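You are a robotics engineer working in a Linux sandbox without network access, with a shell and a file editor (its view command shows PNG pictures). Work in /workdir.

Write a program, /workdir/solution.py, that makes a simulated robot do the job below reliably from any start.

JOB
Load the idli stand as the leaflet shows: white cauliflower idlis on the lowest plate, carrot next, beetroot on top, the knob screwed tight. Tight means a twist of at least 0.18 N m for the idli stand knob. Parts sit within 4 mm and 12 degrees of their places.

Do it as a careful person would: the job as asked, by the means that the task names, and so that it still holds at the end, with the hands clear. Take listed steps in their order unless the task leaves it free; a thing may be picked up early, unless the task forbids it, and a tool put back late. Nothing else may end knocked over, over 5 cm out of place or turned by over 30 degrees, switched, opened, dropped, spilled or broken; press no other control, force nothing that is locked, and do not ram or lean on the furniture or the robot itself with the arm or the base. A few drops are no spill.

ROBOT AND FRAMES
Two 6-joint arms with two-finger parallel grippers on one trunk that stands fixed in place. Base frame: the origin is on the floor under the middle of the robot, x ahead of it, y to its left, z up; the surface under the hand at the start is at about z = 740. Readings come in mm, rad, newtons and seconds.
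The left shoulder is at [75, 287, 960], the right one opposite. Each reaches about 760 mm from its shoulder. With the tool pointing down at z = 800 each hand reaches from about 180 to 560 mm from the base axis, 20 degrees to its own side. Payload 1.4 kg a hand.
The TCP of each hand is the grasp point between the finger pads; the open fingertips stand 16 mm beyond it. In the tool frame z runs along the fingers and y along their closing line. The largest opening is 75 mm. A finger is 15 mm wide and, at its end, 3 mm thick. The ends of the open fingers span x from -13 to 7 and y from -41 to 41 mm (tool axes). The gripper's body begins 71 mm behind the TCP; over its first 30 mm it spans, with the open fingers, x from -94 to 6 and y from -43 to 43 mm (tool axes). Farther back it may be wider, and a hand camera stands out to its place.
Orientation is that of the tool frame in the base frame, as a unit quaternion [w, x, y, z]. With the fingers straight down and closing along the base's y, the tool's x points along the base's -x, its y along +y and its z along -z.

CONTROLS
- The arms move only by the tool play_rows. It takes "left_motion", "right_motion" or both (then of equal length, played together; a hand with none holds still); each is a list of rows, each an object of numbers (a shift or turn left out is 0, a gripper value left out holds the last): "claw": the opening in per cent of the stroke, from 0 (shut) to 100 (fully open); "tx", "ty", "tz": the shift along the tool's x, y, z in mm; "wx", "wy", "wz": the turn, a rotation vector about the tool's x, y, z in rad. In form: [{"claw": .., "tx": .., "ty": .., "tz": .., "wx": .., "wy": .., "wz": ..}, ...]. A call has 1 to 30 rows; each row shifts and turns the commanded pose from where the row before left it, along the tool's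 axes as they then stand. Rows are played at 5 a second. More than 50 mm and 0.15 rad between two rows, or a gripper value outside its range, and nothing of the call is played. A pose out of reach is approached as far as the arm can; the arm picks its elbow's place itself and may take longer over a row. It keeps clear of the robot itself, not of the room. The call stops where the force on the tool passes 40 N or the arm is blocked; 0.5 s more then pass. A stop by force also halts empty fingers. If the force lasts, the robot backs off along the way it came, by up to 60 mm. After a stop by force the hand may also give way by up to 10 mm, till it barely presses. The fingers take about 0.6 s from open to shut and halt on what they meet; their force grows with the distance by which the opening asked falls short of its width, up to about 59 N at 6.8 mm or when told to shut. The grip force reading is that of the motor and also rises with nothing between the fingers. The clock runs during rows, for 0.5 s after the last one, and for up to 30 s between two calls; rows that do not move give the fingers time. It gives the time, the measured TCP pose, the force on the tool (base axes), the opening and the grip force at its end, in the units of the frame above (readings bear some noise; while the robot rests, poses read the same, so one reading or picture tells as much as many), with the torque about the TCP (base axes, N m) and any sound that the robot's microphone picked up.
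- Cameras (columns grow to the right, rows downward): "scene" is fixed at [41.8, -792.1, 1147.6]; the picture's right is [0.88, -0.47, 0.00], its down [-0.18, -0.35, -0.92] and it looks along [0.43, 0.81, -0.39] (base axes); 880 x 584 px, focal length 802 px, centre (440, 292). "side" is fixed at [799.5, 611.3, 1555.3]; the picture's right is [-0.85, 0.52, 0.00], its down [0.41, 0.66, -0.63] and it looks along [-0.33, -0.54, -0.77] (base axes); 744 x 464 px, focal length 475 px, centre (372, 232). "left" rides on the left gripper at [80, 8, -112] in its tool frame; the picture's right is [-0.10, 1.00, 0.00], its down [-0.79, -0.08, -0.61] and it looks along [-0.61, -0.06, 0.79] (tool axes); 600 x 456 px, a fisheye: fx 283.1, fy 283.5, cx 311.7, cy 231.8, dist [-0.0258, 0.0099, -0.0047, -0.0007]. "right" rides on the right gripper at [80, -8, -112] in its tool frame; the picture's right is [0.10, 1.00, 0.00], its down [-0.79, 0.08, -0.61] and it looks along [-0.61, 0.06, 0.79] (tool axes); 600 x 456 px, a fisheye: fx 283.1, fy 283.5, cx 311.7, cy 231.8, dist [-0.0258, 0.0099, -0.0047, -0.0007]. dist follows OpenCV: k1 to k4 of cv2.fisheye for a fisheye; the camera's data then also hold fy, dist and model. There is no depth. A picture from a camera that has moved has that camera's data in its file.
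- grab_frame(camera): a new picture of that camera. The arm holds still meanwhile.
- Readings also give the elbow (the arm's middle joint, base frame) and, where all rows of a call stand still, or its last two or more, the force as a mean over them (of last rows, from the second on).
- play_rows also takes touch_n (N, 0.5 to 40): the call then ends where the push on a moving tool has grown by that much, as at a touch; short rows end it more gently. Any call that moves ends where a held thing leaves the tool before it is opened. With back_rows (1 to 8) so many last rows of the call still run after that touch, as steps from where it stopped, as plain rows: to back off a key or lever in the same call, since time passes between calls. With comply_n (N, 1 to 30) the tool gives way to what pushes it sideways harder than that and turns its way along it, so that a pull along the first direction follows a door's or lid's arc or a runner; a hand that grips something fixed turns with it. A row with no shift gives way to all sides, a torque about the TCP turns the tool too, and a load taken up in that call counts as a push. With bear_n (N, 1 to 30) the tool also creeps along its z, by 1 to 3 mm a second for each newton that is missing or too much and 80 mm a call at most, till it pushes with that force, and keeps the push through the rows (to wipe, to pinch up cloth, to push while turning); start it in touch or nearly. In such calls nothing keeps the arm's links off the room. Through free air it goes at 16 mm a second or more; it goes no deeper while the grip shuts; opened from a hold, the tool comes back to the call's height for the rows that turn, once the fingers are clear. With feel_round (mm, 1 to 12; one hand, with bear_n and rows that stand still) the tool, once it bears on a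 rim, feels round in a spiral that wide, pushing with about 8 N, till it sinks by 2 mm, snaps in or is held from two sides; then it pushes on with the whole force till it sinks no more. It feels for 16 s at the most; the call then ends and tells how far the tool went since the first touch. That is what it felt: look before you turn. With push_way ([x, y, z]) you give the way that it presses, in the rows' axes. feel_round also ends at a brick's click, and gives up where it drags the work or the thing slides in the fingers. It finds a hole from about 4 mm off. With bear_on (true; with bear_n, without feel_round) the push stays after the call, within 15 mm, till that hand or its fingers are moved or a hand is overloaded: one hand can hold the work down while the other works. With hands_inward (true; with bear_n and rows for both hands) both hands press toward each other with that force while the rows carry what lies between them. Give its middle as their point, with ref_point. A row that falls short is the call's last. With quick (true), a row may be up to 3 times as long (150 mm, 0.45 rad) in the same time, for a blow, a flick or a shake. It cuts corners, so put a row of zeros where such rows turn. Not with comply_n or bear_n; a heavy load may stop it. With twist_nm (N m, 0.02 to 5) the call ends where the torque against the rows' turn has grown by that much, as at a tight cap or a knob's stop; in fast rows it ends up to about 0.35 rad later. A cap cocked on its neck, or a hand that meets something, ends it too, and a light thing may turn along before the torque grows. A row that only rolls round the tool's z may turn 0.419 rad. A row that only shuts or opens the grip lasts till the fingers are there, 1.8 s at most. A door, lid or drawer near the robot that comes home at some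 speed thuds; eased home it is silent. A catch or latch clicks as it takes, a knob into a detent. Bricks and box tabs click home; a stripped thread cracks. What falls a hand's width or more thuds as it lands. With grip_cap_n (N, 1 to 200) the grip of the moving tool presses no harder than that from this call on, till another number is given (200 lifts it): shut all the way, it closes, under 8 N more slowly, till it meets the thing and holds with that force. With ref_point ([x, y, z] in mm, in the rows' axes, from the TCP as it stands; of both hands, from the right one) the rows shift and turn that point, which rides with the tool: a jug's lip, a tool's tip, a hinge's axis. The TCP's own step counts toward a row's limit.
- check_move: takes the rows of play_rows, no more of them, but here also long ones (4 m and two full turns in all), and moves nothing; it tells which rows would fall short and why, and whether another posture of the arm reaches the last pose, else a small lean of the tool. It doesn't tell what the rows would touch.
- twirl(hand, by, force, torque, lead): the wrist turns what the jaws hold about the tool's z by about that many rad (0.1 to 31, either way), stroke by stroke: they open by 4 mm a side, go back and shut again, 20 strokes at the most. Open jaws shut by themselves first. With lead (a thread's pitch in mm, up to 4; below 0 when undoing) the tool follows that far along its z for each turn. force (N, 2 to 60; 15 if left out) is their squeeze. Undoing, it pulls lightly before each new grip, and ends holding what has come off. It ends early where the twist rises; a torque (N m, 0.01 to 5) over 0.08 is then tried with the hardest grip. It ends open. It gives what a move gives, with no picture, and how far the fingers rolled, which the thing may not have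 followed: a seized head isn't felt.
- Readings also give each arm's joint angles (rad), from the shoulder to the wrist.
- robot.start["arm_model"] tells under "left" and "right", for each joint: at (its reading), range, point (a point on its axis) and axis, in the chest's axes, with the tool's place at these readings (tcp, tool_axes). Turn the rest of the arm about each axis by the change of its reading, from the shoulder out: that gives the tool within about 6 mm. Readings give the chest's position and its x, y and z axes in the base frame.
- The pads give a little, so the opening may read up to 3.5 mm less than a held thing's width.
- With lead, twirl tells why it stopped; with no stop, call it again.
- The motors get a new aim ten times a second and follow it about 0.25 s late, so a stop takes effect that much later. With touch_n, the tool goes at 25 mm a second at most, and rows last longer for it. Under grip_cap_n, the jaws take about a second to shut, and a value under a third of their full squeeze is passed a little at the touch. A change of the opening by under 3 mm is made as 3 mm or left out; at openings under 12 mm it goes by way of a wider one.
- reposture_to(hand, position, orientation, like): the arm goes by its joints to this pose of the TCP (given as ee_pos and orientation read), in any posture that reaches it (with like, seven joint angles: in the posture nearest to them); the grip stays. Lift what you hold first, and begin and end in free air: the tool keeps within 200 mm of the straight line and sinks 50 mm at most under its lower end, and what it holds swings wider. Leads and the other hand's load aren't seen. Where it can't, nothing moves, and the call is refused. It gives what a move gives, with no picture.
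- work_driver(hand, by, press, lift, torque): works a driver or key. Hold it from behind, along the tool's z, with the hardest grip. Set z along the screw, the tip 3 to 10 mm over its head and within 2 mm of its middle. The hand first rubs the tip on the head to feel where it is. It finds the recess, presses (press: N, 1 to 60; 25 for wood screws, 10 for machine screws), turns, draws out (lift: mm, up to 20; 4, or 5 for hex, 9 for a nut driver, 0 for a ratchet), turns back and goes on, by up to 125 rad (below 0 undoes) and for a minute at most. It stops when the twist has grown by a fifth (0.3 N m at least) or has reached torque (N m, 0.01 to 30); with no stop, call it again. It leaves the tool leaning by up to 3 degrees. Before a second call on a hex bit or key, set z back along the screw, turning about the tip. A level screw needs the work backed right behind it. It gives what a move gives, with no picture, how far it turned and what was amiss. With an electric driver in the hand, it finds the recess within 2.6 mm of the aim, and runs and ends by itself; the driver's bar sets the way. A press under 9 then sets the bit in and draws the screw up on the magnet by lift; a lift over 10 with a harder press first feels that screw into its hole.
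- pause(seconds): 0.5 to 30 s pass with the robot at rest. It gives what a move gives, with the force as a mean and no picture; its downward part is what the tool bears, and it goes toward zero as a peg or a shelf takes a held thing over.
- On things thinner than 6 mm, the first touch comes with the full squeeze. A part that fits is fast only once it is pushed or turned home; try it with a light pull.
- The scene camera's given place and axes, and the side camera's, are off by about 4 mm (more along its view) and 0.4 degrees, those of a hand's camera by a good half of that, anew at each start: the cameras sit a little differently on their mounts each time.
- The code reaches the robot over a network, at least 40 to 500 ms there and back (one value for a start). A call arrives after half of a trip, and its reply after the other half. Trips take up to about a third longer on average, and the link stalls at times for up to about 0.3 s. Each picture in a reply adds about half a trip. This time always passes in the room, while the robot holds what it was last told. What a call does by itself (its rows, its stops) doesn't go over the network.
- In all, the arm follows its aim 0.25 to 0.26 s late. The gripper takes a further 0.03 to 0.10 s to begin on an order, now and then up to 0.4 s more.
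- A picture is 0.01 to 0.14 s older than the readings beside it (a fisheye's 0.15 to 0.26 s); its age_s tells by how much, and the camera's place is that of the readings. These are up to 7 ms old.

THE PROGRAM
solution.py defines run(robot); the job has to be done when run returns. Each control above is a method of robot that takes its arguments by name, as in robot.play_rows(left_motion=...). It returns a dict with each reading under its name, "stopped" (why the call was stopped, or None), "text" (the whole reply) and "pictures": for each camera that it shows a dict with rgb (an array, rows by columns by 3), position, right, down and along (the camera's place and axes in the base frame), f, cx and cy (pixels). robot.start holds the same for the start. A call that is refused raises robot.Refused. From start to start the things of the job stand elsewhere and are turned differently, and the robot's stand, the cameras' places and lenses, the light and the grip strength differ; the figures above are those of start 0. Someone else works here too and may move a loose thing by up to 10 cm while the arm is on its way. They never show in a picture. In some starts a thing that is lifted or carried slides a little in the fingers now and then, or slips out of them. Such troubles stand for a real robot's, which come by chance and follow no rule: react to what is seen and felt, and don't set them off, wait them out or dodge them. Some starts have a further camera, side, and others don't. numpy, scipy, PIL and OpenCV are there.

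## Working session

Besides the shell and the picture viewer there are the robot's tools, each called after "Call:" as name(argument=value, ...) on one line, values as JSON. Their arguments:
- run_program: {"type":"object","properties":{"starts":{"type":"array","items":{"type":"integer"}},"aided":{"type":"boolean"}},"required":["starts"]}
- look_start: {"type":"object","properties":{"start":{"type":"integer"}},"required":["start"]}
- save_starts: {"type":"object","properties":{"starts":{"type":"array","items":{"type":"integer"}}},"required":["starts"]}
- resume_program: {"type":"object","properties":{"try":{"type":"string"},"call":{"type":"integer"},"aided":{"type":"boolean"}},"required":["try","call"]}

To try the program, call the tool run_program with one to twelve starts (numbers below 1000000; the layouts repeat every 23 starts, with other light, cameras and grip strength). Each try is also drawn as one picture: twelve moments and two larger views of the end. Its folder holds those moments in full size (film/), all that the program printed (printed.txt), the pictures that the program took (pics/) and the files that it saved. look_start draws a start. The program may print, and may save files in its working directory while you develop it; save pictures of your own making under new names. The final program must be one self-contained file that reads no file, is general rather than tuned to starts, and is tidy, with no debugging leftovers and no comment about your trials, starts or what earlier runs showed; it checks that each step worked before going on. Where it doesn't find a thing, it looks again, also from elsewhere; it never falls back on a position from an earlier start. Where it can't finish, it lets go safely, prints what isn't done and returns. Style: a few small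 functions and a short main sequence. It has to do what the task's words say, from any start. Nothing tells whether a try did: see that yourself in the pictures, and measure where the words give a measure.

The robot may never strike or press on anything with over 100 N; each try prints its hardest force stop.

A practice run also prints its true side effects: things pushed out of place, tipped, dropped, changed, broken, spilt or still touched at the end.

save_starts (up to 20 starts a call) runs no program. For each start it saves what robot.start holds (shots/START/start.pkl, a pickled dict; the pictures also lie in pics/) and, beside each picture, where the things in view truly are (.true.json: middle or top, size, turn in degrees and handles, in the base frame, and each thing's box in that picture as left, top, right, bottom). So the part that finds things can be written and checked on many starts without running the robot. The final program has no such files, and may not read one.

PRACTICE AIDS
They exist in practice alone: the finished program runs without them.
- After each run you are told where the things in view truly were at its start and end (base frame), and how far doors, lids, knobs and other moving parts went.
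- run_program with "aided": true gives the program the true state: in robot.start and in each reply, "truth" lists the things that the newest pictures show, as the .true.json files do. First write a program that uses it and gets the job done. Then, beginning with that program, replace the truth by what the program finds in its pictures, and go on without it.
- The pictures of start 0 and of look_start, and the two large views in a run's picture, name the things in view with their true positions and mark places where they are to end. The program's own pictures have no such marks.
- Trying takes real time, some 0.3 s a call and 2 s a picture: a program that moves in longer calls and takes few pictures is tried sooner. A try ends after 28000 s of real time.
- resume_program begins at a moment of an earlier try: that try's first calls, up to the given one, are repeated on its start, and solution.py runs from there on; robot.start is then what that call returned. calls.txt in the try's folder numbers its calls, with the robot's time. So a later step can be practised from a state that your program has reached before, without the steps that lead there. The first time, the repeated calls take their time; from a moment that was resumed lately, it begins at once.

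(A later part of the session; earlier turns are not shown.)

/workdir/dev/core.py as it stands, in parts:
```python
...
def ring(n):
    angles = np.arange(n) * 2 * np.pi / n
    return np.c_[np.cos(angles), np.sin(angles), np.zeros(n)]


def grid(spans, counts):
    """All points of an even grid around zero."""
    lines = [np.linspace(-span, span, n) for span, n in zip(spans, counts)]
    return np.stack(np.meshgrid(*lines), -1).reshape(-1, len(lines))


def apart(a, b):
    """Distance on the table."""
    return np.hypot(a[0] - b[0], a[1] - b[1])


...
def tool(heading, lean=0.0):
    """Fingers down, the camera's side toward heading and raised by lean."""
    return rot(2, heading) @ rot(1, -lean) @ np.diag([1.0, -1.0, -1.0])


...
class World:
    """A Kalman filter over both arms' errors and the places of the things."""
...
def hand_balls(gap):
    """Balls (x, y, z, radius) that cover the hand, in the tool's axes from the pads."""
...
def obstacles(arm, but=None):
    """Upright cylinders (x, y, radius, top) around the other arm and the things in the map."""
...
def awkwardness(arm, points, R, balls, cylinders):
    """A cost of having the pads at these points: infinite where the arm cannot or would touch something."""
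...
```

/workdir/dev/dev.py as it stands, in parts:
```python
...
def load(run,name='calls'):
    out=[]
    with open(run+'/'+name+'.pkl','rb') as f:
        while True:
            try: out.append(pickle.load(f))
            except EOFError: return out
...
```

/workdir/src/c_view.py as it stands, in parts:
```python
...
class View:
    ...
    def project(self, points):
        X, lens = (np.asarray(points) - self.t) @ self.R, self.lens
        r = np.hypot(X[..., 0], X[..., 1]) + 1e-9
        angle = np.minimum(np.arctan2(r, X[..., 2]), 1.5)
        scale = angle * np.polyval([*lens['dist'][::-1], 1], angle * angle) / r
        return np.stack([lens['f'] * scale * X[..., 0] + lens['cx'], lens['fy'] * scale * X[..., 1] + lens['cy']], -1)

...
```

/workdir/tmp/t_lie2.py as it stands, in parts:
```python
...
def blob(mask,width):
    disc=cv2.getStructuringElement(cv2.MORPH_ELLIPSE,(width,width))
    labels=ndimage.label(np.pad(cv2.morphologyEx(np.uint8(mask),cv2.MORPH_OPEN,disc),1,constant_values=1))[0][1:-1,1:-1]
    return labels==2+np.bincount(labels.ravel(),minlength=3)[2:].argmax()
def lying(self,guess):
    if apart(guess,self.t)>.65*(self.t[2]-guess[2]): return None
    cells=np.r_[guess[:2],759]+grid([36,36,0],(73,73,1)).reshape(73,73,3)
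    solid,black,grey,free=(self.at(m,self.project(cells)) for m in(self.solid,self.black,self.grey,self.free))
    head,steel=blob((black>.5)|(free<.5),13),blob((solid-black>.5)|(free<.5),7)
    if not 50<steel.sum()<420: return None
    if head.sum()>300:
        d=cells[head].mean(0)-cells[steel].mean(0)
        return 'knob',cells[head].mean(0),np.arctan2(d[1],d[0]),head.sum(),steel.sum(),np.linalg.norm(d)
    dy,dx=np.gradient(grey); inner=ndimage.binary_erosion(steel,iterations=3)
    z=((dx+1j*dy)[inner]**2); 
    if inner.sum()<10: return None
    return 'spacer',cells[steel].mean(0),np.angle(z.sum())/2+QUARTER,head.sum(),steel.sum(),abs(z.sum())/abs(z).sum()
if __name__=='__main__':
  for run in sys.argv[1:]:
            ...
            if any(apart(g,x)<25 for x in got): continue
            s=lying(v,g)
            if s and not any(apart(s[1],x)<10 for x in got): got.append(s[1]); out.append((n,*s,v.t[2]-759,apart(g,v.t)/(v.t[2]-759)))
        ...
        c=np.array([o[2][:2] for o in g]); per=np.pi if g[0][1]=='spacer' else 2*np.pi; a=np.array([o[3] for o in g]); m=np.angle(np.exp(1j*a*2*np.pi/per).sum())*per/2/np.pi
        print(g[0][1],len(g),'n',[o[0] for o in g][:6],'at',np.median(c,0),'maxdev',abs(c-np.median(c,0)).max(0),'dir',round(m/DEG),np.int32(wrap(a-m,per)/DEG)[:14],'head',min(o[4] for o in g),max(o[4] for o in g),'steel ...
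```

```bash
cd /workdir; python3 - <<'EOF'
s=open('tmp/t_lie2.py').read()
a=s.index('def lying'); b=s.index("if __name__")
s=s[:a]+'''def lying(self,kind,guess):
    if apart(guess,self.t)>1.0*(self.t[2]-guess[2]): return None
    cells=np.r_[guess[:2],759]+grid([36,36,0],(73,73,1)).reshape(73,73,3)
    solid,black,grey,free=(self.at(m,self.project(cells)) for m in(self.solid,self.black,self.grey,self.free))
    head,steel=blob((black>.5)|(free<.5),13),blob((solid-black>.5)|(free<.5),7 if kind=='knob' else 11)
    if kind=='knob':
        if not(400<head.sum()<1100 and 50<steel.sum()<300): return None
        d=cells[head].mean(0)-cells[steel].mean(0)
        if not 15<np.linalg.norm(d)<23: return None
        c=cells[head].mean(0); ring_=self.at(self.solid,self.project(c+34*ring(24))).mean()
        return 'knob',c,np.arctan2(d[1],d[0]),ring_,steel.sum(),np.linalg.norm(d)
    if head.any() or not 160<steel.sum()<380: return None
    dy,dx=np.gradient(grey); z=((dx+1j*dy)[ndimage.binary_erosion(steel,iterations=3)]**2)
    if abs(z.sum())<.75*abs(z).sum(): return None
    c=cells[steel].mean(0); ring_=self.at(self.solid,self.project(c+19*ring(24))).mean()
    return 'spacer',c,np.angle(z.sum())/2+QUARTER,ring_,steel.sum(),abs(z.sum())/abs(z).sum()
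'''+s[b:]
s=s.replace("s=lying(v,g)","s=lying(v,kind,g)").replace("'head',min(o[4] for o in g),max(o[4] for o in g)","'ring %.2f %.2f'%(min(o[4] for o in g),max(o[4] for o in g))")
open('tmp/t_lie2.py','w').write(s)
EOF
(python3 tmp/t_lie2.py 015_start12 015_start16 015_start19 014_start18 014_start22 > tmp/o1 &  python3 tmp/t_lie2.py 014_start16 014_start13 014_start21 > tmp/o2; wait); cat tmp/o1 tmp/o2 | cut -c1-220
```

```text
== 015_start12 67 looks 52 found
spacer 2 n [22, 69] at [ 318.9 -287.3] maxdev [0.6 2.5] dir -85 [0 0] ring 0.19 0.19 steel 166 259 d 0.99 0.99
spacer 5 n [22, 26, 36, 69, 182] at [ 316.7 -250.9] maxdev [ 2.1 11. ] dir 87 [ 11   4 -40   7   6] ring 0.18 0.27 steel 161 259 d 0.78 0.99
spacer 1 n [22] at [ 456.8 -228.7] maxdev [0. 0.] dir 5 [0] ring 0.19 0.19 steel 285 285 d 0.99 0.99
spacer 2 n [32, 145] at [ 511.4 -531.4] maxdev [1.5 0.5] dir 3 [0 0] ring 0.55 0.60 steel 245 326 d 0.98 0.98
spacer 2 n [32, 145] at [ 547.1 -529.7] maxdev [0.3 0.4] dir 12 [0 0] ring 0.69 0.69 steel 334 349 d 0.85 0.88
spacer 1 n [32] at [ 553.5 -309. ] maxdev [0. 0.] dir -86 [0] ring 0.26 0.26 steel 163 163 d 0.97 0.97
spacer 1 n [34] at [ 324.5 -399. ] maxdev [0. 0.] dir -87 [0] ring 0.23 0.23 steel 375 375 d 0.96 0.96
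spacer 1 n [34] at [ 320.7 -329.8] maxdev [0. 0.] dir -86 [0] ring 0.20 0.20 steel 373 373 d 0.97 0.97
spacer 2 n [36, 141] at [ 376.7 -243.3] maxdev [4.9 1.3] dir 3 [0 0] ring 0.23 0.39 steel 181 289 d 0.96 0.98
knob 8 n [52, 121, 135, 137, 150, 152] at [338.4 -74.6] maxdev [ 6.4 11. ] dir 22 [16  0 -5  0  2 -4 -3 -3] ring 0.00 0.09 steel 67 175 d 16.87 19.07
spacer 15 n [123, 135, 139, 145, 148, 150] at [ 422.6 -147.3] maxdev [2.3 1.8] dir -53 [-4  0  0 -1  0  0  1  0  1  0  0  1  2 -1] ring 0.00 0.08 steel 216 292 d 0.75 1.00
knob 6 n [139, 141, 154, 163, 173, 199] at [339.5 -76.5] maxdev [0.9 1.3] dir 22 [ 0  0  3 -4  0  4] ring 0.00 0.00 steel 68 262 d 16.85 19.64
spacer 1 n [139] at [ 554.3 -256.3] maxdev [0. 0.] dir -86 [0] ring 0.27 0.27 steel 193 193 d 0.84 0.84
spacer 1 n [139] at [ 344.4 -241.1] maxdev [0. 0.] dir 3 [0] ring 0.20 0.20 steel 174 174 d 0.98 0.98
spacer 1 n [145] at [ 556.6 -365.4] maxdev [0. 0.] dir -88 [0] ring 0.48 0.48 steel 250 250 d 0.95 0.95
spacer 1 n [145] at [ 505.7 -237.8] maxdev [0. 0.] dir 3 [0] ring 0.45 0.45 steel 214 214 d 0.99 0.99
spacer 1 n [161] at [323.3 -83.5] maxdev [0. 0.] dir 32 [0] ring 0.32 0.32 steel 212 212 d 0.99 0.99
spacer 1 n [182] at [ 317.7 -272.9] maxdev [0. 0.] dir -87 [0] ring 0.19 0.19 steel 258 258 d 0.99 0.99
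== 015_start16 61 looks 47 found
spacer 3 n [6, 115, 129] at [539.2 -70. ] maxdev [4.8 6.8] dir 86 [ 1 -3  1] ring 0.25 0.30 steel 163 285 d 0.76 0.96
spacer 1 n [6] at [558.2  69.5] maxdev [0. 0.] dir -4 [0] ring 0.00 0.00 steel 232 232 d 0.83 0.83
spacer 1 n [28] at [ 513.2 -351.3] maxdev [0. 0.] dir 86 [0] ring 0.36 0.36 steel 207 207 d 0.82 0.82
spacer 1 n [30] at [ 526.4 -208.3] maxdev [0. 0.] dir 84 [0] ring 0.27 0.27 steel 161 161 d 0.96 0.96
spacer 1 n [32] at [ 435.1 -360.9] maxdev [0. 0.] dir -8 [0] ring 0.18 0.18 steel 240 240 d 0.98 0.98
spacer 1 n [34] at [ 503.2 -557.9] maxdev [0. 0.] dir 8 [0] ring 0.56 0.56 steel 278 278 d 0.96 0.96
spacer 1 n [36] at [ 510.3 -321.6] maxdev [0. 0.] dir 85 [0] ring 0.59 0.59 steel 311 311 d 0.87 0.87
spacer 1 n [36] at [ 284.4 -286.1] maxdev [0. 0.] dir 84 [0] ring 0.19 0.19 steel 248 248 d 0.99 0.99
spacer 3 n [36, 133, 137] at [ 516.8 -293.3] maxdev [2.2 4.8] dir 84 [ 0  2 -2] ring 0.27 0.28 steel 176 313 d 0.77 0.98
knob 11 n [52, 115, 117, 119, 127, 144] at [263.8  84.3] maxdev [5.4 1.1] dir -116 [ 6 -1 -1 -1  2  1  0  0  0  2 -6] ring 0.00 0.21 steel 133 258 d 17.46 21.26
spacer 13 n [66, 113, 115, 117, 127, 129] at [340.1  75.7] maxdev [2.  1.1] dir 67 [ 1  0  0  0  1  1 -1  0  0  0 -1  0  0] ring 0.00 0.08 steel 250 309 d 0.84 0.99
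spacer 3 n [66, 154, 167] at [273.5 101.1] maxdev [3.1 1.2] dir 64 [ 1 -5  4] ring 0.31 0.33 steel 177 184 d 0.98 0.99
spacer 1 n [113] at [ 298.  -103.5] maxdev [0. 0.] dir 82 [0] ring 0.18 0.18 steel 187 187 d 0.96 0.96
spacer 1 n [113] at [299.8 -80.6] maxdev [0. 0.] dir 84 [0] ring 0.17 0.17 steel 217 217 d 0.94 0.94
spacer 1 n [115] at [ 525.5 -180.6] maxdev [0. 0.] dir 80 [0] ring 0.58 0.58 steel 180 180 d 0.84 0.84
spacer 1 n [127] at [304.2 -45.4] maxdev [0. 0.] dir 64 [0] ring 0.21 0.21 steel 164 164 d 0.75 0.75
spacer 1 n [131] at [ 534. -158.] maxdev [0. 0.] dir 81 [0] ring 0.28 0.28 steel 193 193 d 0.91 0.91
spacer 1 n [135] at [ 523.5 -225.3] maxdev [0. 0.] dir 85 [0] ring 0.26 0.26 steel 283 283 d 0.98 0.98
spacer 1 n [176] at [345.6 -41. ] maxdev [0. 0.] dir -6 [0] ring 0.22 0.22 steel 263 263 d 0.99 0.99
== 015_start19 63 looks 58 found
spacer 1 n [4] at [ 255.1 -164.9] maxdev [0. 0.] dir -86 [0] ring 0.21 0.21 steel 206 206 d 0.98 0.98
spacer 2 n [4, 140] at [ 473.7 -116.8] maxdev [3.9 5.7] dir -20 [-24  24] ring 0.24 0.26 steel 164 332 d 0.81 0.99
spacer 1 n [24] at [ 339.  -127.9] maxdev [0. 0.] dir 4 [0] ring 0.19 0.19 steel 358 358 d 0.99 0.99
spacer 2 n [24, 134] at [541.2  79.6] maxdev [1.6 0.6] dir 36 [0 0] ring 0.00 0.00 steel 209 210 d 0.78 0.85
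spacer 1 n [28] at [ 292.4 -438.7] maxdev [0. 0.] dir 4 [0] ring 0.32 0.32 steel 177 177 d 0.98 0.98
spacer 2 n [28, 138] at [ 351.8 -435.3] maxdev [1.4 0.1] dir 4 [0 0] ring 0.26 0.31 steel 306 324 d 0.99 0.99
spacer 1 n [28] at [ 499.6 -282.5] maxdev [0. 0.] dir -89 [0] ring 0.26 0.26 steel 323 323 d 0.98 0.98
spacer 2 n [30, 140] at [ 500.  -257.8] maxdev [0.2 1.9] dir -86 [0 0] ring 0.34 0.40 steel 163 310 d 0.99 0.99
spacer 2 n [30, 140] at [ 493.  -135.7] maxdev [0.2 0.4] dir -85 [0 0] ring 0.29 0.30 steel 222 275 d 0.91 0.92
spacer 1 n [32] at [ 488.2 -427.1] maxdev [0. 0.] dir 3 [0] ring 0.49 0.49 steel 169 169 d 0.99 0.99
spacer 1 n [36] at [ 268.2 -309.5] maxdev [0. 0.] dir -85 [0] ring 0.21 0.21 steel 196 196 d 0.97 0.97
spacer 1 n [36] at [ 490.9 -236.4] maxdev [0. 0.] dir -88 [0] ring 0.63 0.63 steel 282 282 d 0.98 0.98
knob 9 n [50, 136, 140, 142, 145, 148] at [ 580.1 -243.3] maxdev [3.8 2.8] dir -106 [ 1 -3  0  1  0 -3  0  1  2] ring 0.00 0.21 steel 126 244 d 17.15 20.91
spacer 11 n [83, 116, 118, 132, 134, 136] at [325.5 -83.7] maxdev [1.5 2.4] dir 30 [ 3 -1 -2  0 -1  0  0  0  0  0  0] ring 0.00 0.01 steel 193 324 d 0.80 0.99
spacer 7 n [100, 136, 140, 157, 173, 176] at [555.7 -59.4] maxdev [2.9 1.3] dir -88 [ 3 -1 -1  0  2  0 -1] ring 0.00 0.03 steel 240 316 d 0.88 1.00
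spacer 12 n [116, 118, 120, 132, 134, 162] at [284.5 -14. ] maxdev [2.8 1.5] dir 59 [-1  0 -1  0  0  0 -1 -1  6 -1  0  0] ring 0.00 0.05 steel 166 256 d 0.92 1.00
spacer 1 n [134] at [ 295.  -131.1] maxdev [0. 0.] dir 5 [0] ring 0.20 0.20 steel 161 161 d 0.99 0.99
spacer 1 n [183] at [ 255.8 -148.6] maxdev [0. 0.] dir -86 [0] ring 0.21 0.21 steel 244 244 d 0.98 0.98
== 014_start18 171 looks 87 found
spacer 2 n [4, 544] at [ 342.8 -142.1] maxdev [3.  4.1] dir -89 [ 1 -1] ring 0.20 0.21 steel 210 230 d 0.96 0.96
spacer 2 n [4, 207] at [ 345.4 -102.6] maxdev [4.1 1.2] dir 88 [0 0] ring 0.20 0.23 steel 243 329 d 0.92 0.98
spacer 9 n [4, 115, 117, 230, 243, 347] at [436.6 -85. ] maxdev [14.6  3.4] dir -2 [-6  0  4  2 -1  0  0  0  0] ring 0.17 0.20 steel 164 243 d 0.93 0.99
spacer 1 n [26] at [ 425.2 -390.8] maxdev [0. 0.] dir 5 [0] ring 0.27 0.27 steel 184 184 d 0.80 0.80
spacer 1 n [26] at [ 387.3 -388.1] maxdev [0. 0.] dir -1 [0] ring 0.58 0.58 steel 185 185 d 0.97 0.97
spacer 7 n [26, 119, 345, 347, 356, 459] at [ 346.3 -181.2] maxdev [ 3.6 11.6] dir 90 [-1  0  0  0  0  0  1] ring 0.19 0.24 steel 166 375 d 0.94 0.99
spacer 4 n [26, 30, 255, 607] at [508.6 -90.6] maxdev [6.3 4.5] dir -2 [0 0 0 0] ring 0.18 0.25 steel 243 291 d 0.94 0.99
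spacer 1 n [28] at [ 308.1 -541.4] maxdev [0. 0.] dir -4 [0] ring 0.43 0.43 steel 251 251 d 0.89 0.89
spacer 1 n [28] at [ 574.3 -316.8] maxdev [0. 0.] dir -85 [0] ring 0.28 0.28 steel 187 187 d 0.89 0.89
spacer 9 n [28, 117, 119, 141, 230, 243] at [ 345.9 -203.2] maxdev [4.3 9.9] dir 89 [ 1  0  0  0  0  2 -2 -3  0] ring 0.19 0.25 steel 167 364 d 0.86 0.99
spacer 1 n [28] at [ 346.3 -163.9] maxdev [0. 0.] dir 90 [0] ring 0.21 0.21 steel 221 221 d 0.96 0.96
spacer 1 n [28] at [ 347.3 -130.6] maxdev [0. 0.] dir -90 [0] ring 0.21 0.21 steel 364 364 d 0.92 0.92
spacer 1 n [32] at [ 452.1 -542.9] maxdev [0. 0.] dir 2 [0] ring 0.45 0.45 steel 320 320 d 0.85 0.85
spacer 1 n [32] at [ 544.9 -402. ] maxdev [0. 0.] dir -3 [0] ring 0.41 0.41 steel 341 341 d 0.94 0.94
spacer 2 n [32, 194] at [ 484.7 -403.4] maxdev [2.2 3.7] dir -1 [-1  1] ring 0.17 0.25 steel 162 178 d 0.97 1.00
spacer 1 n [32] at [ 571.7 -374.2] maxdev [0. 0.] dir 86 [0] ring 0.56 0.56 steel 178 178 d 0.91 0.91
spacer 1 n [32] at [ 575.2 -207.3] maxdev [0. 0.] dir 88 [0] ring 0.62 0.62 steel 241 241 d 0.97 0.97
spacer 4 n [34, 189, 286, 291] at [ 450.6 -399.8] maxdev [5.6 6. ] dir -2 [1 0 0 0] ring 0.19 0.25 steel 162 208 d 0.96 0.99
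spacer 1 n [34] at [ 501.5 -402.6] maxdev [0. 0.] dir -1 [0] ring 0.24 0.24 steel 162 162 d 0.95 0.95
spacer 1 n [36] at [ 341.8 -322.5] maxdev [0. 0.] dir 86 [0] ring 0.21 0.21 steel 298 298 d 0.97 0.97
spacer 4 n [119, 149, 232, 461] at [457.3 -85.5] maxdev [6.6 0.2] dir -2 [0 0 0 0] ring 0.19 0.20 steel 177 279 d 0.97 0.99
spacer 3 n [119, 461, 565] at [475.9 -86.1] maxdev [7.8 0.9] dir -2 [0 1 0] ring 0.17 0.20 steel 226 276 d 0.92 0.98
spacer 1 n [194] at [ 347.6 -354.1] maxdev [0. 0.] dir 88 [0] ring 0.34 0.34 steel 168 168 d 1.00 1.00
spacer 2 n [207, 212] at [408.9 -85.8] maxdev [1.2 0.1] dir -2 [0 0] ring 0.17 0.19 steel 222 232 d 0.98 0.99
spacer 3 n [257, 265, 565] at [520.  -86.5] maxdev [4.3 1.6] dir -1 [0 0 0] ring 0.18 0.19 steel 166 373 d 0.98 0.99
spacer 2 n [277, 422] at [372.6  29.5] maxdev [3.2 6. ] dir 75 [-6  6] ring 0.58 0.66 steel 193 216 d 0.75 0.90
spacer 1 n [422] at [333.5   8.4] maxdev [0. 0.] dir 11 [0] ring 0.70 0.70 steel 261 261 d 0.76 0.76
spacer 1 n [453] at [ 342.3 -230.9] maxdev [0. 0.] dir -88 [0] ring 0.24 0.24 steel 221 221 d 0.97 0.97
knob 16 n [519, 523, 530, 536, 544, 546] at [471.  165.4] maxdev [7. 3.] dir 92 [-3 -3  0 -3 19  5  1 -4 -3 -2 -4 -4 -2 -1] ring 0.00 0.23 steel 54 228 d 15.89 21.06
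spacer 3 n [559, 601, 625] at [372.4  74.4] maxdev [4.  2.2] dir -46 [ 2  6 -8] ring 0.72 0.74 steel 170 370 d 0.79 0.87
== 014_start22 183 looks 59 found
spacer 6 n [22, 113, 124, 135, 148, 249] at [ 358.4 -232.4] maxdev [1.9 7.7] dir 89 [ 0  0  0  0 -1  0] ring 0.20 0.24 steel 208 375 d 0.89 1.00
spacer 6 n [26, 340, 555, 585, 697, 716] at [ 356.4 -200.2] maxdev [ 6.6 11.5] dir -89 [-2 -4  0  1  5  0] ring 0.21 0.27 steel 186 362 d 0.85 0.97
spacer 1 n [32] at [ 589.6 -359. ] maxdev [0. 0.] dir -87 [0] ring 0.26 0.26 steel 348 348 d 0.92 0.92
spacer 2 n [34, 168] at [ 485.7 -437.5] maxdev [0.8 1.2] dir -2 [0 0] ring 0.39 0.56 steel 166 296 d 0.93 0.98
spacer 1 n [34] at [ 583.8 -417.7] maxdev [0. 0.] dir 86 [0] ring 0.60 0.60 steel 300 300 d 0.97 0.97
spacer 2 n [34, 34] at [ 358.4 -281.5] maxdev [0.2 6.9] dir 89 [0 0] ring 0.19 0.22 steel 175 199 d 0.98 0.99
spacer 3 n [168, 172, 462] at [ 377.8 -435.4] maxdev [0.2 4.4] dir -2 [0 0 0] ring 0.23 0.30 steel 250 310 d 0.98 0.98
spacer 2 n [172, 462] at [ 358.2 -422.3] maxdev [2.1 6.4] dir -79 [-12  12] ring 0.25 0.32 steel 306 358 d 0.79 0.98
spacer 2 n [183, 187] at [ 487.8 -142.5] maxdev [0.4 0.4] dir -3 [0 0] ring 0.59 0.59 steel 288 338 d 0.81 0.98
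spacer 1 n [251] at [ 490.3 -125.3] maxdev [0. 0.] dir -1 [0] ring 0.18 0.18 steel 168 168 d 0.81 0.81
spacer 8 n [259, 327, 343, 353, 366, 464] at [ 359.4 -248.7] maxdev [0.9 3.7] dir 89 [ 0 -1  0  0  0  0  0  0] ring 0.19 0.22 steel 166 353 d 0.97 0.99
spacer 2 n [271, 340] at [ 600.  -148.2] maxdev [1.9 4.6] dir 85 [ 2 -2] ring 0.26 0.30 steel 163 354 d 0.78 0.93
spacer 2 n [296, 300] at [ 548.  -446.1] maxdev [3.9 0. ] dir 0 [0 0] ring 0.24 0.24 steel 265 294 d 0.97 0.98
spacer 1 n [300] at [ 507.  -445.6] maxdev [0. 0.] dir 0 [0] ring 0.22 0.22 steel 166 166 d 0.99 0.99
spacer 1 n [300] at [ 443.2 -444.1] maxdev [0. 0.] dir -3 [0] ring 0.19 0.19 steel 366 366 d 0.98 0.98
spacer 2 n [302, 568] at [ 365.4 -131.4] maxdev [2.6 6. ] dir 45 [ 42 -42] ring 0.22 0.25 steel 225 325 d 0.90 0.94
spacer 1 n [327] at [ 356.4 -345.5] maxdev [0. 0.] dir 89 [0] ring 0.21 0.21 steel 221 221 d 1.00 1.00
spacer 2 n [327, 357] at [ 358.7 -271.1] maxdev [0.7 1.8] dir 88 [-1  1] ring 0.20 0.21 steel 166 331 d 0.92 0.99
spacer 1 n [338] at [ 396.3 -133.3] maxdev [0. 0.] dir 0 [0] ring 0.25 0.25 steel 172 172 d 0.98 0.98
spacer 1 n [340] at [ 597.  -196.8] maxdev [0. 0.] dir -90 [0] ring 0.25 0.25 steel 264 264 d 0.87 0.87
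spacer 1 n [353] at [ 356.3 -363. ] maxdev [0. 0.] dir 90 [0] ring 0.21 0.21 steel 166 166 d 1.00 1.00
spacer 1 n [389] at [ 413.3 -124.9] maxdev [0. 0.] dir 1 [0] ring 0.18 0.18 steel 238 238 d 0.95 0.95
spacer 1 n [424] at [ 514.4 -140.2] maxdev [0. 0.] dir -2 [0] ring 0.30 0.30 steel 165 165 d 0.99 0.99
spacer 2 n [438, 445] at [ 362.3 -315.9] maxdev [0.1 1.7] dir 89 [0 0] ring 0.25 0.25 steel 163 304 d 0.99 0.99
spacer 1 n [456] at [ 358.7 -437. ] maxdev [0. 0.] dir -47 [0] ring 0.17 0.17 steel 169 169 d 0.83 0.83
spacer 1 n [462] at [ 356.  -397.7] maxdev [0. 0.] dir 88 [0] ring 0.22 0.22 steel 275 275 d 1.00 1.00
spacer 1 n [464] at [ 455.6 -125.6] maxdev [0. 0.] dir -1 [0] ring 0.20 0.20 steel 180 180 d 0.96 0.96
spacer 2 n [587, 680] at [ 355.2 -178.1] maxdev [0.2 3.6] dir 90 [0 0] ring 0.20 0.20 steel 210 301 d 1.00 1.00
spacer 2 n [718, 737] at [ 355.7 -162.2] maxdev [0.2 0.2] dir 89 [0 0] ring 0.21 0.21 steel 191 228 d 0.98 0.99
== 014_start16 481 looks 318 found
spacer 6 n [4, 573, 701, 709, 831, 907] at [ 306.2 -100. ] maxdev [ 8.4 10.9] dir 83 [-1  0  0  0 -1  0] ring 0.17 0.23 steel 200 377 d 0.94 0.98
spacer 20 n [6, 116, 228, 555, 577, 622] at [ 537.8 -177.5] maxdev [14.4 12.4] dir 84 [-6  0 -3  0  1 -1  0  3  0  2  1  0 -4  0] ring 0.22 0.66 steel 165 367 d 0.78 0.99
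spacer 8 n [6, 228, 613, 622, 711, 1019] at [545.6 -69.3] maxdev [ 6.3 15.4] dir 84 [ 0  0  0  0  0  2  0 -1] ring 0.22 0.30 steel 165 367 d 0.82 0.97
spacer 3 n [6, 72, 228] at [553.4  65.5] maxdev [6.  1.2] dir -4 [ 0 -1  0] ring 0.00 0.00 steel 177 199 d 0.89 0.96
spacer 6 n [24, 457, 715, 831, 1093, 1217] at [430.5 -39.9] maxdev [5.5 9.2] dir -7 [ 1  1 -2  0  0  0] ring 0.17 0.32 steel 195 314 d 0.80 0.99
spacer 6 n [26, 400, 753, 1125, 1155, 1249] at [ 307.1 -126.1] maxdev [ 4.7 11.7] dir 85 [0 0 0 0 0 0] ring 0.18 0.25 steel 186 311 d 0.95 0.97
spacer 5 n [28, 32, 106, 991, 1003] at [ 515.  -349.1] maxdev [10.2  5.2] dir 84 [ 1 -1  1 -1  0] ring 0.29 0.45 steel 163 339 d 0.81 0.98
spacer 15 n [28, 36, 102, 106, 112, 114] at [ 519.4 -300.7] maxdev [ 8.6 12.4] dir 83 [ 3  2 -1 -7 -1  0  0  0 -1  0  0  0  1  1] ring 0.24 0.39 steel 162 371 d 0.77 1.00
spacer 9 n [30, 178, 186, 315, 557, 1089] at [ 540.4 -140.3] maxdev [ 7.7 11.2] dir 84 [ 2  0  0 -3  0 -1  0  0  0] ring 0.23 0.27 steel 175 330 d 0.90 0.99
spacer 11 n [34, 102, 196, 745, 795, 869] at [ 509.2 -554.7] maxdev [5.2 2.7] dir 11 [-2 -2 -2  2 -1  0  1  1  2  0  0] ring 0.55 0.57 steel 177 350 d 0.96 0.97
spacer 2 n [34, 196] at [ 243.3 -470.7] maxdev [1.8 0. ] dir 1 [0 0] ring 0.31 0.35 steel 219 265 d 0.98 0.99
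spacer 7 n [34, 36, 100, 102, 198, 583] at [ 286.4 -289.9] maxdev [ 6.5 12.3] dir 84 [-2  0  0  0  0  1  0] ring 0.19 0.23 steel 176 362 d 0.98 0.99
spacer 6 n [36, 192, 198, 583, 745, 923] at [ 515.4 -321.4] maxdev [8.  5.3] dir 86 [-3  5 -1  1  0 -1] ring 0.26 0.60 steel 211 330 d 0.84 0.95
knob 15 n [66, 68, 72, 76, 78, 126] at [253.7 101.7] maxdev [1.8 5. ] dir -179 [  3   1   1   0 -11   1   2   3  -1   0   1  -9   0   2] ring 0.00 0.00 steel 169 221 d 16.81 19.82
spacer 3 n [70, 265, 873] at [357.  -46.3] maxdev [6.1 8.9] dir -4 [ 0 -1  0] ring 0.17 0.43 steel 168 295 d 0.98 1.00
spacer 12 n [72, 413, 711, 777, 891, 899] at [ 543.9 -102.8] maxdev [ 8.8 10.4] dir 87 [-1  0 -3 -2  4  1 -1  1  3 -1 -1  0] ring 0.24 0.54 steel 172 360 d 0.90 0.99
spacer 11 n [72, 540, 563, 753, 775, 783] at [527.9 -58.2] maxdev [13.7 10.3] dir -7 [-9 -6  2  1  1  1  2  2  0  2  2] ring 0.23 0.32 steel 175 306 d 0.85 0.98
spacer 1 n [104] at [ 283.  -346.2] maxdev [0. 0.] dir -89 [0] ring 0.21 0.21 steel 348 348 d 0.83 0.83
spacer 10 n [114, 315, 761, 787, 879, 883] at [ 531.3 -257.2] maxdev [ 7.3 11.3] dir 84 [ 0  0  1 -1  0  2  0 -1 -1  0] ring 0.22 0.40 steel 163 375 d 0.84 0.99
spacer 16 n [122, 124, 563, 569, 583, 622] at [ 533.7 -228.2] maxdev [ 8.3 12.6] dir 84 [ 0  0 -1  1 -1  0  0  3  1 -1 -3  4  0  0] ring 0.22 0.28 steel 161 362 d 0.85 0.99
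spacer 10 n [122, 184, 565, 791, 891, 1035] at [ 538.5 -159.3] maxdev [11.7  9.1] dir 84 [ 0 -3  0  0  2  1  0  1 -1  0] ring 0.22 0.53 steel 182 379 d 0.89 0.99
spacer 6 n [126, 571, 1029, 1037, 1245, 1265] at [373.6 -47.6] maxdev [9.7 7.7] dir -5 [0 0 0 0 1 0] ring 0.20 0.25 steel 167 293 d 0.97 0.99
spacer 3 n [176, 351, 573] at [395.2 -46. ] maxdev [2.  3.9] dir -5 [0 0 0] ring 0.20 0.22 steel 165 216 d 0.97 0.99
spacer 15 n [178, 319, 622, 755, 759, 777] at [ 536.5 -203. ] maxdev [ 9.  11.6] dir 85 [ 0  0 -2 -2  0  0  1  3  0 -1 -1  0  0  0] ring 0.24 0.28 steel 177 379 d 0.85 0.98
spacer 1 n [186] at [ 424.7 -353.8] maxdev [0. 0.] dir -1 [0] ring 0.31 0.31 steel 345 345 d 0.86 0.86
spacer 12 n [186, 559, 609, 626, 765, 771] at [ 543.1 -124.1] maxdev [5.5 6.9] dir 84 [-1 -1  0  0  0  0  0  1 -1  1  2 -1] ring 0.20 0.27 steel 176 377 d 0.86 0.99
spacer 2 n [190, 1031] at [ 378.2 -349.4] maxdev [2.5 0.7] dir -5 [0 0] ring 0.25 0.36 steel 307 324 d 0.95 0.99
spacer 8 n [234, 530, 532, 905, 967, 1001] at [307.3 -81. ] maxdev [7.4 9.9] dir 83 [-1  0  0 -1  0  1  0  0] ring 0.18 0.24 steel 211 311 d 0.91 0.99
spacer 3 n [234, 540, 615] at [307.7 -71.1] maxdev [5.8 8.6] dir 85 [-1  0  2] ring 0.17 0.18 steel 211 247 d 0.93 0.97
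spacer 6 n [315, 869, 911, 997, 1043, 1159] at [ 524.7 -328.9] maxdev [ 2.2 14.8] dir 85 [-2  0 -1  0  1  0] ring 0.26 0.44 steel 200 376 d 0.75 0.98
spacer 1 n [315] at [ 307.  -261.4] maxdev [0. 0.] dir 86 [0] ring 0.29 0.29 steel 306 306 d 0.98 0.98
spacer 1 n [367] at [ 303.7 -339.6] maxdev [0. 0.] dir -10 [0] ring 0.33 0.33 steel 269 269 d 0.92 0.92
spacer 4 n [371, 795, 1043, 1117] at [ 291.5 -316.9] maxdev [0.9 5.8] dir 84 [-2  0  1  0] ring 0.21 0.31 steel 203 261 d 0.94 0.99
spacer 2 n [540, 701] at [310.9 -46.4] maxdev [0.2 1.1] dir 83 [ 1 -1] ring 0.20 0.21 steel 203 225 d 0.92 0.97
spacer 8 n [555, 559, 771, 895, 1021, 1143] at [548.4 -92.8] maxdev [1.8 7. ] dir 84 [-2  0  1  1  0  0 -1  0] ring 0.20 0.24 steel 181 376 d 0.76 0.97
spacer 7 n [561, 565, 569, 583, 787, 1037] at [ 529.7 -281.4] maxdev [4.3 9.5] dir 86 [ 0  0 -2 -1  0  7 -2] ring 0.23 0.28 steel 207 375 d 0.76 0.97
spacer 5 n [563, 644, 877, 907, 1039] at [ 303.8 -181.1] maxdev [13.5  6.8] dir 86 [ 0  4 -1  0 -1] ring 0.18 0.31 steel 189 360 d 0.79 0.98
spacer 4 n [563, 783, 907, 1001] at [ 305.7 -150.7] maxdev [1.8 4.9] dir 84 [0 0 0 0] ring 0.23 0.24 steel 162 245 d 0.90 0.97
spacer 3 n [563, 1001, 1155] at [502.3 -56.4] maxdev [2.2 0.1] dir -4 [ 0 -1  1] ring 0.23 0.25 steel 167 217 d 0.98 0.98
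spacer 2 n [577, 783] at [ 299.9 -199.5] maxdev [1.6 3.3] dir 83 [0 0] ring 0.19 0.23 steel 343 346 d 0.77 0.98
spacer 1 n [747] at [ 533.  -511.3] maxdev [0. 0.] dir 9 [0] ring 0.56 0.56 steel 185 185 d 0.97 0.97
spacer 9 n [759, 763, 791, 883, 915, 1039] at [329.3  50.3] maxdev [10.6  5.3] dir 34 [  8 -21   8   0   0   0   8  -1  -3] ring 0.55 0.71 steel 255 362 d 0.75 0.84
spacer 7 n [761, 785, 909, 1033, 1157, 1249] at [ 540.5 -193.6] maxdev [ 2.6 18.9] dir 86 [10 -1  0 -1 -1 -2 -3] ring 0.21 0.25 steel 176 375 d 0.84 0.93
spacer 3 n [781, 905, 1141] at [ 295.  -228.4] maxdev [0.5 2.6] dir 87 [ 0  1 -1] ring 0.18 0.19 steel 166 222 d 0.98 0.99
spacer 1 n [785] at [ 347.9 -345. ] maxdev [0. 0.] dir -6 [0] ring 0.27 0.27 steel 254 254 d 1.00 1.00
spacer 3 n [789, 997, 1117] at [ 407.  -482.9] maxdev [ 6.2 10.2] dir 0 [ 2  2 -4] ring 0.20 0.46 steel 213 316 d 0.78 0.90
spacer 1 n [793] at [ 483.4 -562.4] maxdev [0. 0.] dir 21 [0] ring 0.57 0.57 steel 197 197 d 0.99 0.99
spacer 2 n [869, 919] at [ 408.1 -467.1] maxdev [0.9 0.2] dir 0 [0 0] ring 0.26 0.32 steel 167 228 d 0.97 0.99
spacer 1 n [871] at [ 358.2 -742.3] maxdev [0. 0.] dir -88 [0] ring 0.51 0.51 steel 166 166 d 0.78 0.78
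spacer 1 n [877] at [ 309.9 -108.5] maxdev [0. 0.] dir 84 [0] ring 0.22 0.22 steel 166 166 d 0.99 0.99
spacer 4 n [885, 1009, 1033, 1133] at [ 537.2 -243.8] maxdev [2.1 7.6] dir 87 [ 0  1  1 -2] ring 0.22 0.22 steel 219 319 d 0.85 0.93
spacer 1 n [967] at [449.9 -41.6] maxdev [0. 0.] dir -7 [0] ring 0.17 0.17 steel 184 184 d 0.77 0.77
spacer 1 n [1009] at [ 546.5 -146.9] maxdev [0. 0.] dir 83 [0] ring 0.21 0.21 steel 231 231 d 0.96 0.96
spacer 2 n [1033, 1133] at [ 539.8 -214. ] maxdev [0.2 1.3] dir 84 [-1  1] ring 0.22 0.22 steel 278 288 d 0.82 0.93
spacer 1 n [1035] at [ 529.3 -289.8] maxdev [0. 0.] dir 84 [0] ring 0.27 0.27 steel 340 340 d 0.97 0.97
spacer 1 n [1125] at [468.3 -53.4] maxdev [0. 0.] dir -5 [0] ring 0.23 0.23 steel 179 179 d 0.98 0.98
spacer 1 n [1167] at [ 255.5 -468.9] maxdev [0. 0.] dir 1 [0] ring 0.40 0.40 steel 347 347 d 0.98 0.98
spacer 1 n [1171] at [ 349.  -394.2] maxdev [0. 0.] dir 11 [0] ring 0.22 0.22 steel 218 218 d 0.89 0.89
spacer 1 n [1173] at [ 403.6 -362.9] maxdev [0. 0.] dir -12 [0] ring 0.17 0.17 steel 173 173 d 0.96 0.96
spacer 1 n [1209] at [543.6 -53. ] maxdev [0. 0.] dir -47 [0] ring 0.21 0.21 steel 239 239 d 0.81 0.81
== 014_start13 178 looks 80 found
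spacer 3 n [22, 46, 111] at [ 401.8 -166.3] maxdev [2.9 9.1] dir 85 [ 2 -1 -1] ring 0.17 0.18 steel 231 334 d 0.96 0.99
spacer 6 n [26, 46, 79, 85, 111, 199] at [ 406.8 -111.4] maxdev [ 2. 14.] dir 67 [ 19   3 -62 -61  17  10] ring 0.17 0.25 steel 166 291 d 0.78 0.98
spacer 8 n [28, 438, 511, 526, 589, 603] at [ 493.7 -101.8] maxdev [13.8  6.7] dir -5 [0 0 0 0 0 0 0 0] ring 0.19 0.25 steel 172 372 d 0.91 1.00
spacer 3 n [32, 197, 334] at [ 502.6 -413.3] maxdev [9.  6.6] dir -7 [-1  0  1] ring 0.17 0.39 steel 162 241 d 0.96 0.99
spacer 1 n [32] at [ 614.  -396.3] maxdev [0. 0.] dir 90 [0] ring 0.60 0.60 steel 214 214 d 0.94 0.94
spacer 3 n [32, 631, 645] at [ 515.8 -103.6] maxdev [ 1.5 12.8] dir -3 [ 2 -1  0] ring 0.20 0.59 steel 170 227 d 0.82 0.99
spacer 6 n [34, 40, 50, 193, 206, 330] at [ 389.8 -376.5] maxdev [ 5.8 11.8] dir 84 [0 0 1 0 0 0] ring 0.18 0.31 steel 229 304 d 0.94 0.98
spacer 1 n [36] at [ 362.5 -452.9] maxdev [0. 0.] dir 19 [0] ring 0.29 0.29 steel 208 208 d 0.78 0.78
spacer 1 n [40] at [ 394.1 -250.4] maxdev [0. 0.] dir 85 [0] ring 0.20 0.20 steel 233 233 d 0.99 0.99
spacer 2 n [42, 617] at [ 479.  -104.5] maxdev [3.7 3.2] dir -6 [0 0] ring 0.20 0.43 steel 162 192 d 0.94 1.00
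spacer 1 n [46] at [ 616.  -114.5] maxdev [0. 0.] dir -5 [0] ring 0.39 0.39 steel 289 289 d 0.98 0.98
spacer 2 n [48, 189] at [ 527.1 -416.3] maxdev [0.5 6.2] dir -7 [ 1 -1] ring 0.17 0.42 steel 208 346 d 0.84 0.93
spacer 1 n [48] at [ 626.5 -311. ] maxdev [0. 0.] dir 87 [0] ring 0.47 0.47 steel 165 165 d 0.94 0.94
spacer 2 n [48, 446] at [ 396.5 -288.9] maxdev [0.9 1.4] dir 85 [0 0] ring 0.29 0.29 steel 170 172 d 0.97 0.98
spacer 4 n [151, 199, 223, 301] at [ 397.8 -212.8] maxdev [ 5.6 12.9] dir 79 [-15   6   3   4] ring 0.17 0.23 steel 180 291 d 0.83 0.99
spacer 2 n [181, 488] at [419.1 -97.7] maxdev [6.4 1.9] dir -4 [ 1 -1] ring 0.20 0.21 steel 272 320 d 0.93 1.00
spacer 1 n [186] at [458.5 -98.7] maxdev [0. 0.] dir -6 [0] ring 0.24 0.24 steel 180 180 d 0.92 0.92
spacer 3 n [189, 197, 206] at [ 464.3 -406.2] maxdev [2.6 3.8] dir -4 [-1 -2  3] ring 0.22 0.25 steel 205 306 d 0.96 0.97
spacer 1 n [189] at [ 390.7 -387.9] maxdev [0. 0.] dir 85 [0] ring 0.32 0.32 steel 192 192 d 0.97 0.97
spacer 1 n [193] at [ 478.9 -406.8] maxdev [0. 0.] dir -4 [0] ring 0.25 0.25 steel 237 237 d 0.93 0.93
spacer 1 n [199] at [ 598.1 -421.7] maxdev [0. 0.] dir -2 [0] ring 0.38 0.38 steel 206 206 d 0.81 0.81
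spacer 1 n [202] at [ 520.7 -409.6] maxdev [0. 0.] dir -7 [0] ring 0.38 0.38 steel 258 258 d 0.92 0.92
spacer 2 n [202, 206] at [ 402.3 -401.1] maxdev [0.  0.5] dir -8 [ 1 -1] ring 0.30 0.31 steel 178 199 d 0.92 0.97
spacer 4 n [257, 305, 319, 478] at [ 400.6 -194.5] maxdev [4.4 8.2] dir 81 [ 0  3  3 -6] ring 0.18 0.31 steel 166 291 d 0.85 1.00
spacer 2 n [414, 418] at [ 628.1 -400.4] maxdev [0.  0.6] dir 82 [-2  2] ring 0.26 0.43 steel 203 293 d 0.91 0.92
spacer 1 n [426] at [ 402.4 -127. ] maxdev [0. 0.] dir 86 [0] ring 0.18 0.18 steel 265 265 d 0.85 0.85
spacer 7 n [511, 526, 540, 573, 589, 603] at [ 528.3 -104.5] maxdev [18.3  2.2] dir -5 [0 0 0 0 0 0 0] ring 0.20 0.21 steel 164 298 d 0.98 0.99
spacer 4 n [556, 631, 645, 659] at [ 551.2 -106.2] maxdev [11.8  1.7] dir -5 [0 0 0 0] ring 0.20 0.21 steel 250 376 d 0.98 0.99
spacer 5 n [556, 589, 603, 617, 631] at [ 576.6 -107.8] maxdev [10.5  1.5] dir -5 [0 0 0 0 0] ring 0.20 0.21 steel 192 283 d 0.98 0.99
spacer 1 n [687] at [568.1 -96.3] maxdev [0. 0.] dir -5 [0] ring 0.20 0.20 steel 183 183 d 0.99 0.99
== 014_start21 175 looks 78 found
spacer 7 n [4, 24, 157, 208, 213, 257] at [ 265.9 -137.7] maxdev [ 4.5 11.4] dir -88 [ 4 -1  0  0  0 -1  0] ring 0.18 0.31 steel 192 353 d 0.93 0.99
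spacer 9 n [4, 24, 137, 257, 265, 378] at [ 265.  -110.7] maxdev [ 3.7 13.4] dir -88 [ 4  2  0 -1  0  0  0 -1 -1] ring 0.19 0.25 steel 172 353 d 0.91 0.99
spacer 2 n [4, 166] at [487.6  -9. ] maxdev [6.7 1.3] dir -46 [-35  35] ring 0.29 0.30 steel 189 206 d 0.89 0.92
spacer 1 n [6] at [480.1  -7.4] maxdev [0. 0.] dir 4 [0] ring 0.24 0.24 steel 230 230 d 0.95 0.95
spacer 1 n [24] at [470.5 -17.9] maxdev [0. 0.] dir 2 [0] ring 0.30 0.30 steel 300 300 d 0.97 0.97
spacer 1 n [26] at [ 270.1 -254.1] maxdev [0. 0.] dir 89 [0] ring 0.25 0.25 steel 216 216 d 0.89 0.89
spacer 5 n [28, 32, 366, 376, 500] at [ 480.9 -329. ] maxdev [11.3  1.2] dir 3 [-1 -2 -1 -1  6] ring 0.21 0.29 steel 215 355 d 0.87 0.99
spacer 1 n [28] at [395.9 -31.3] maxdev [0. 0.] dir -8 [0] ring 0.59 0.59 steel 223 223 d 0.92 0.92
spacer 3 n [30, 175, 299] at [ 502.5 -179.3] maxdev [3.6 7.2] dir -90 [0 0 0] ring 0.24 0.25 steel 190 246 d 0.97 0.97
spacer 1 n [34] at [ 283.3 -335.5] maxdev [0. 0.] dir -19 [0] ring 0.29 0.29 steel 377 377 d 0.77 0.77
spacer 1 n [34] at [ 346.1 -334.8] maxdev [0. 0.] dir 2 [0] ring 0.21 0.21 steel 243 243 d 0.98 0.98
spacer 3 n [36, 366, 376] at [ 387.7 -330.9] maxdev [2. 2.] dir 2 [0 0 0] ring 0.18 0.25 steel 177 294 d 0.89 0.99
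spacer 2 n [36, 500] at [ 417.  -331.5] maxdev [3.8 0.5] dir 2 [0 0] ring 0.21 0.23 steel 243 340 d 0.92 0.92
spacer 1 n [36] at [ 263.8 -212.5] maxdev [0. 0.] dir -89 [0] ring 0.25 0.25 steel 166 166 d 0.98 0.98
spacer 6 n [64, 306, 426, 601, 714, 729] at [267.2 -50.5] maxdev [ 4.  12.5] dir -90 [ 0  0  0  0 -1  0] ring 0.21 0.27 steel 177 232 d 0.93 1.00
spacer 4 n [64, 656, 669, 749] at [266.5 -30.2] maxdev [6.7 3.4] dir 89 [ 0  0  1 -1] ring 0.25 0.32 steel 172 233 d 0.89 0.99
spacer 4 n [137, 166, 257, 265] at [398.1 -11.9] maxdev [9.7 0.5] dir 2 [0 0 0 0] ring 0.19 0.21 steel 196 276 d 0.97 0.98
spacer 2 n [139, 255] at [408.3 -11.6] maxdev [1.3 0. ] dir 1 [0 0] ring 0.19 0.21 steel 292 356 d 0.95 0.97
spacer 2 n [147, 220] at [423.9 -10.7] maxdev [0.5 0.5] dir 1 [0 0] ring 0.19 0.19 steel 330 347 d 0.95 0.96
spacer 1 n [213] at [ 264.2 -174.5] maxdev [0. 0.] dir -89 [0] ring 0.23 0.23 steel 177 177 d 0.99 0.99
spacer 1 n [215] at [457.8  -9.1] maxdev [0. 0.] dir 1 [0] ring 0.19 0.19 steel 280 280 d 0.98 0.98
spacer 1 n [230] at [ 271.7 -301.9] maxdev [0. 0.] dir -89 [0] ring 0.31 0.31 steel 359 359 d 0.98 0.98
spacer 1 n [255] at [496.1 -67.1] maxdev [0. 0.] dir -90 [0] ring 0.52 0.52 steel 208 208 d 0.98 0.98
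spacer 2 n [257, 265] at [ 495.3 -136.1] maxdev [0.1 0.3] dir -90 [0 0] ring 0.58 0.59 steel 223 227 d 0.98 0.98
knob 1 n [275] at [666.2 355.1] maxdev [0. 0.] dir 85 [0] ring 0.46 0.46 steel 101 101 d 16.44 16.44
spacer 1 n [289] at [438.8  -9.9] maxdev [0. 0.] dir 1 [0] ring 0.17 0.17 steel 168 168 d 0.91 0.91
spacer 1 n [378] at [ 266.  -152.1] maxdev [0. 0.] dir -88 [0] ring 0.21 0.21 steel 166 166 d 0.98 0.98
spacer 4 n [400, 402, 409, 605] at [500.3 -29. ] maxdev [6.9 7.7] dir -88 [ 0 -1 -1  2] ring 0.25 0.29 steel 163 330 d 0.91 0.98
spacer 4 n [409, 437, 514, 527] at [265.4 -79.2] maxdev [1.9 6.5] dir -89 [0 0 0 0] ring 0.22 0.25 steel 232 320 d 0.87 0.97
spacer 2 n [414, 564] at [497.3 -86. ] maxdev [3.5 0.8] dir -89 [0 0] ring 0.25 0.32 steel 167 302 d 0.92 0.98
spacer 1 n [564] at [346.3 -14.1] maxdev [0. 0.] dir 1 [0] ring 0.55 0.55 steel 277 277 d 0.99 0.99
spacer 1 n [581] at [ 509.7 -119.7] maxdev [0. 0.] dir -89 [0] ring 0.32 0.32 steel 331 331 d 0.97 0.97
spacer 1 n [588] at [272.4 -38.1] maxdev [0. 0.] dir 89 [0] ring 0.24 0.24 steel 166 166 d 0.95 0.95
```

```bash
cd /workdir; cat > tmp/feas.py <<'EOF'
import sys,pickle; sys.path.insert(0,'/workdir/dev')
from show import *
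e=pickle.load(open('runs/014_start12/calls.pkl','rb'))
class R: start=e['r']
W=World(); W.back=740; arms=[Arm(R,n,W) for n in('left','right')]
def ok(c,h,lean,z):
    return any(np.isfinite(awkwardness(a,[np.r_[c,z],np.r_[c,z+55]],tool(h,lean*DEG),hand_balls(50),obstacles(a))) for a in arms)
for name,z in(('knob',757.5),('spacer',751.5)):
  print(name,'share of directions that can be righted in one go; rows x, columns y=0,100,..')
  for x in (230,300,380,460,540,620,690):
    row=[]
    for y in (0,100,200,300,400):
        k=0
        for psi in HEADINGS[::3]:
            opts=[(psi,l) for l in(-30,-40,-48)]+[(psi+np.pi,l) for l in(20,30,38)]
            if name=='spacer': opts+=[(h+np.pi,l) for h,l in opts]
            k+=any(ok((x,y),h,l,z) for h,l in opts)
        row.append(k)
    print(x,row)
EOF
python3 tmp/feas.py
```

```text
knob share of directions that can be righted in one go; rows x, columns y=0,100,..
230 [7, 7, 7, 7, 7]
300 [11, 11, 10, 9, 10]
380 [11, 11, 12, 12, 12]
460 [9, 8, 9, 9, 9]
540 [7, 6, 6, 7, 6]
620 [5, 4, 4, 5, 4]
690 [0, 2, 3, 3, 3]
spacer share of directions that can be righted in one go; rows x, columns y=0,100,..
230 [12, 12, 12, 12, 12]
300 [12, 12, 12, 12, 12]
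380 [12, 12, 12, 12, 12]
460 [12, 12, 12, 12, 12]
540 [12, 12, 12, 12, 12]
620 [10, 8, 8, 10, 8]
690 [0, 4, 6, 6, 6]
```

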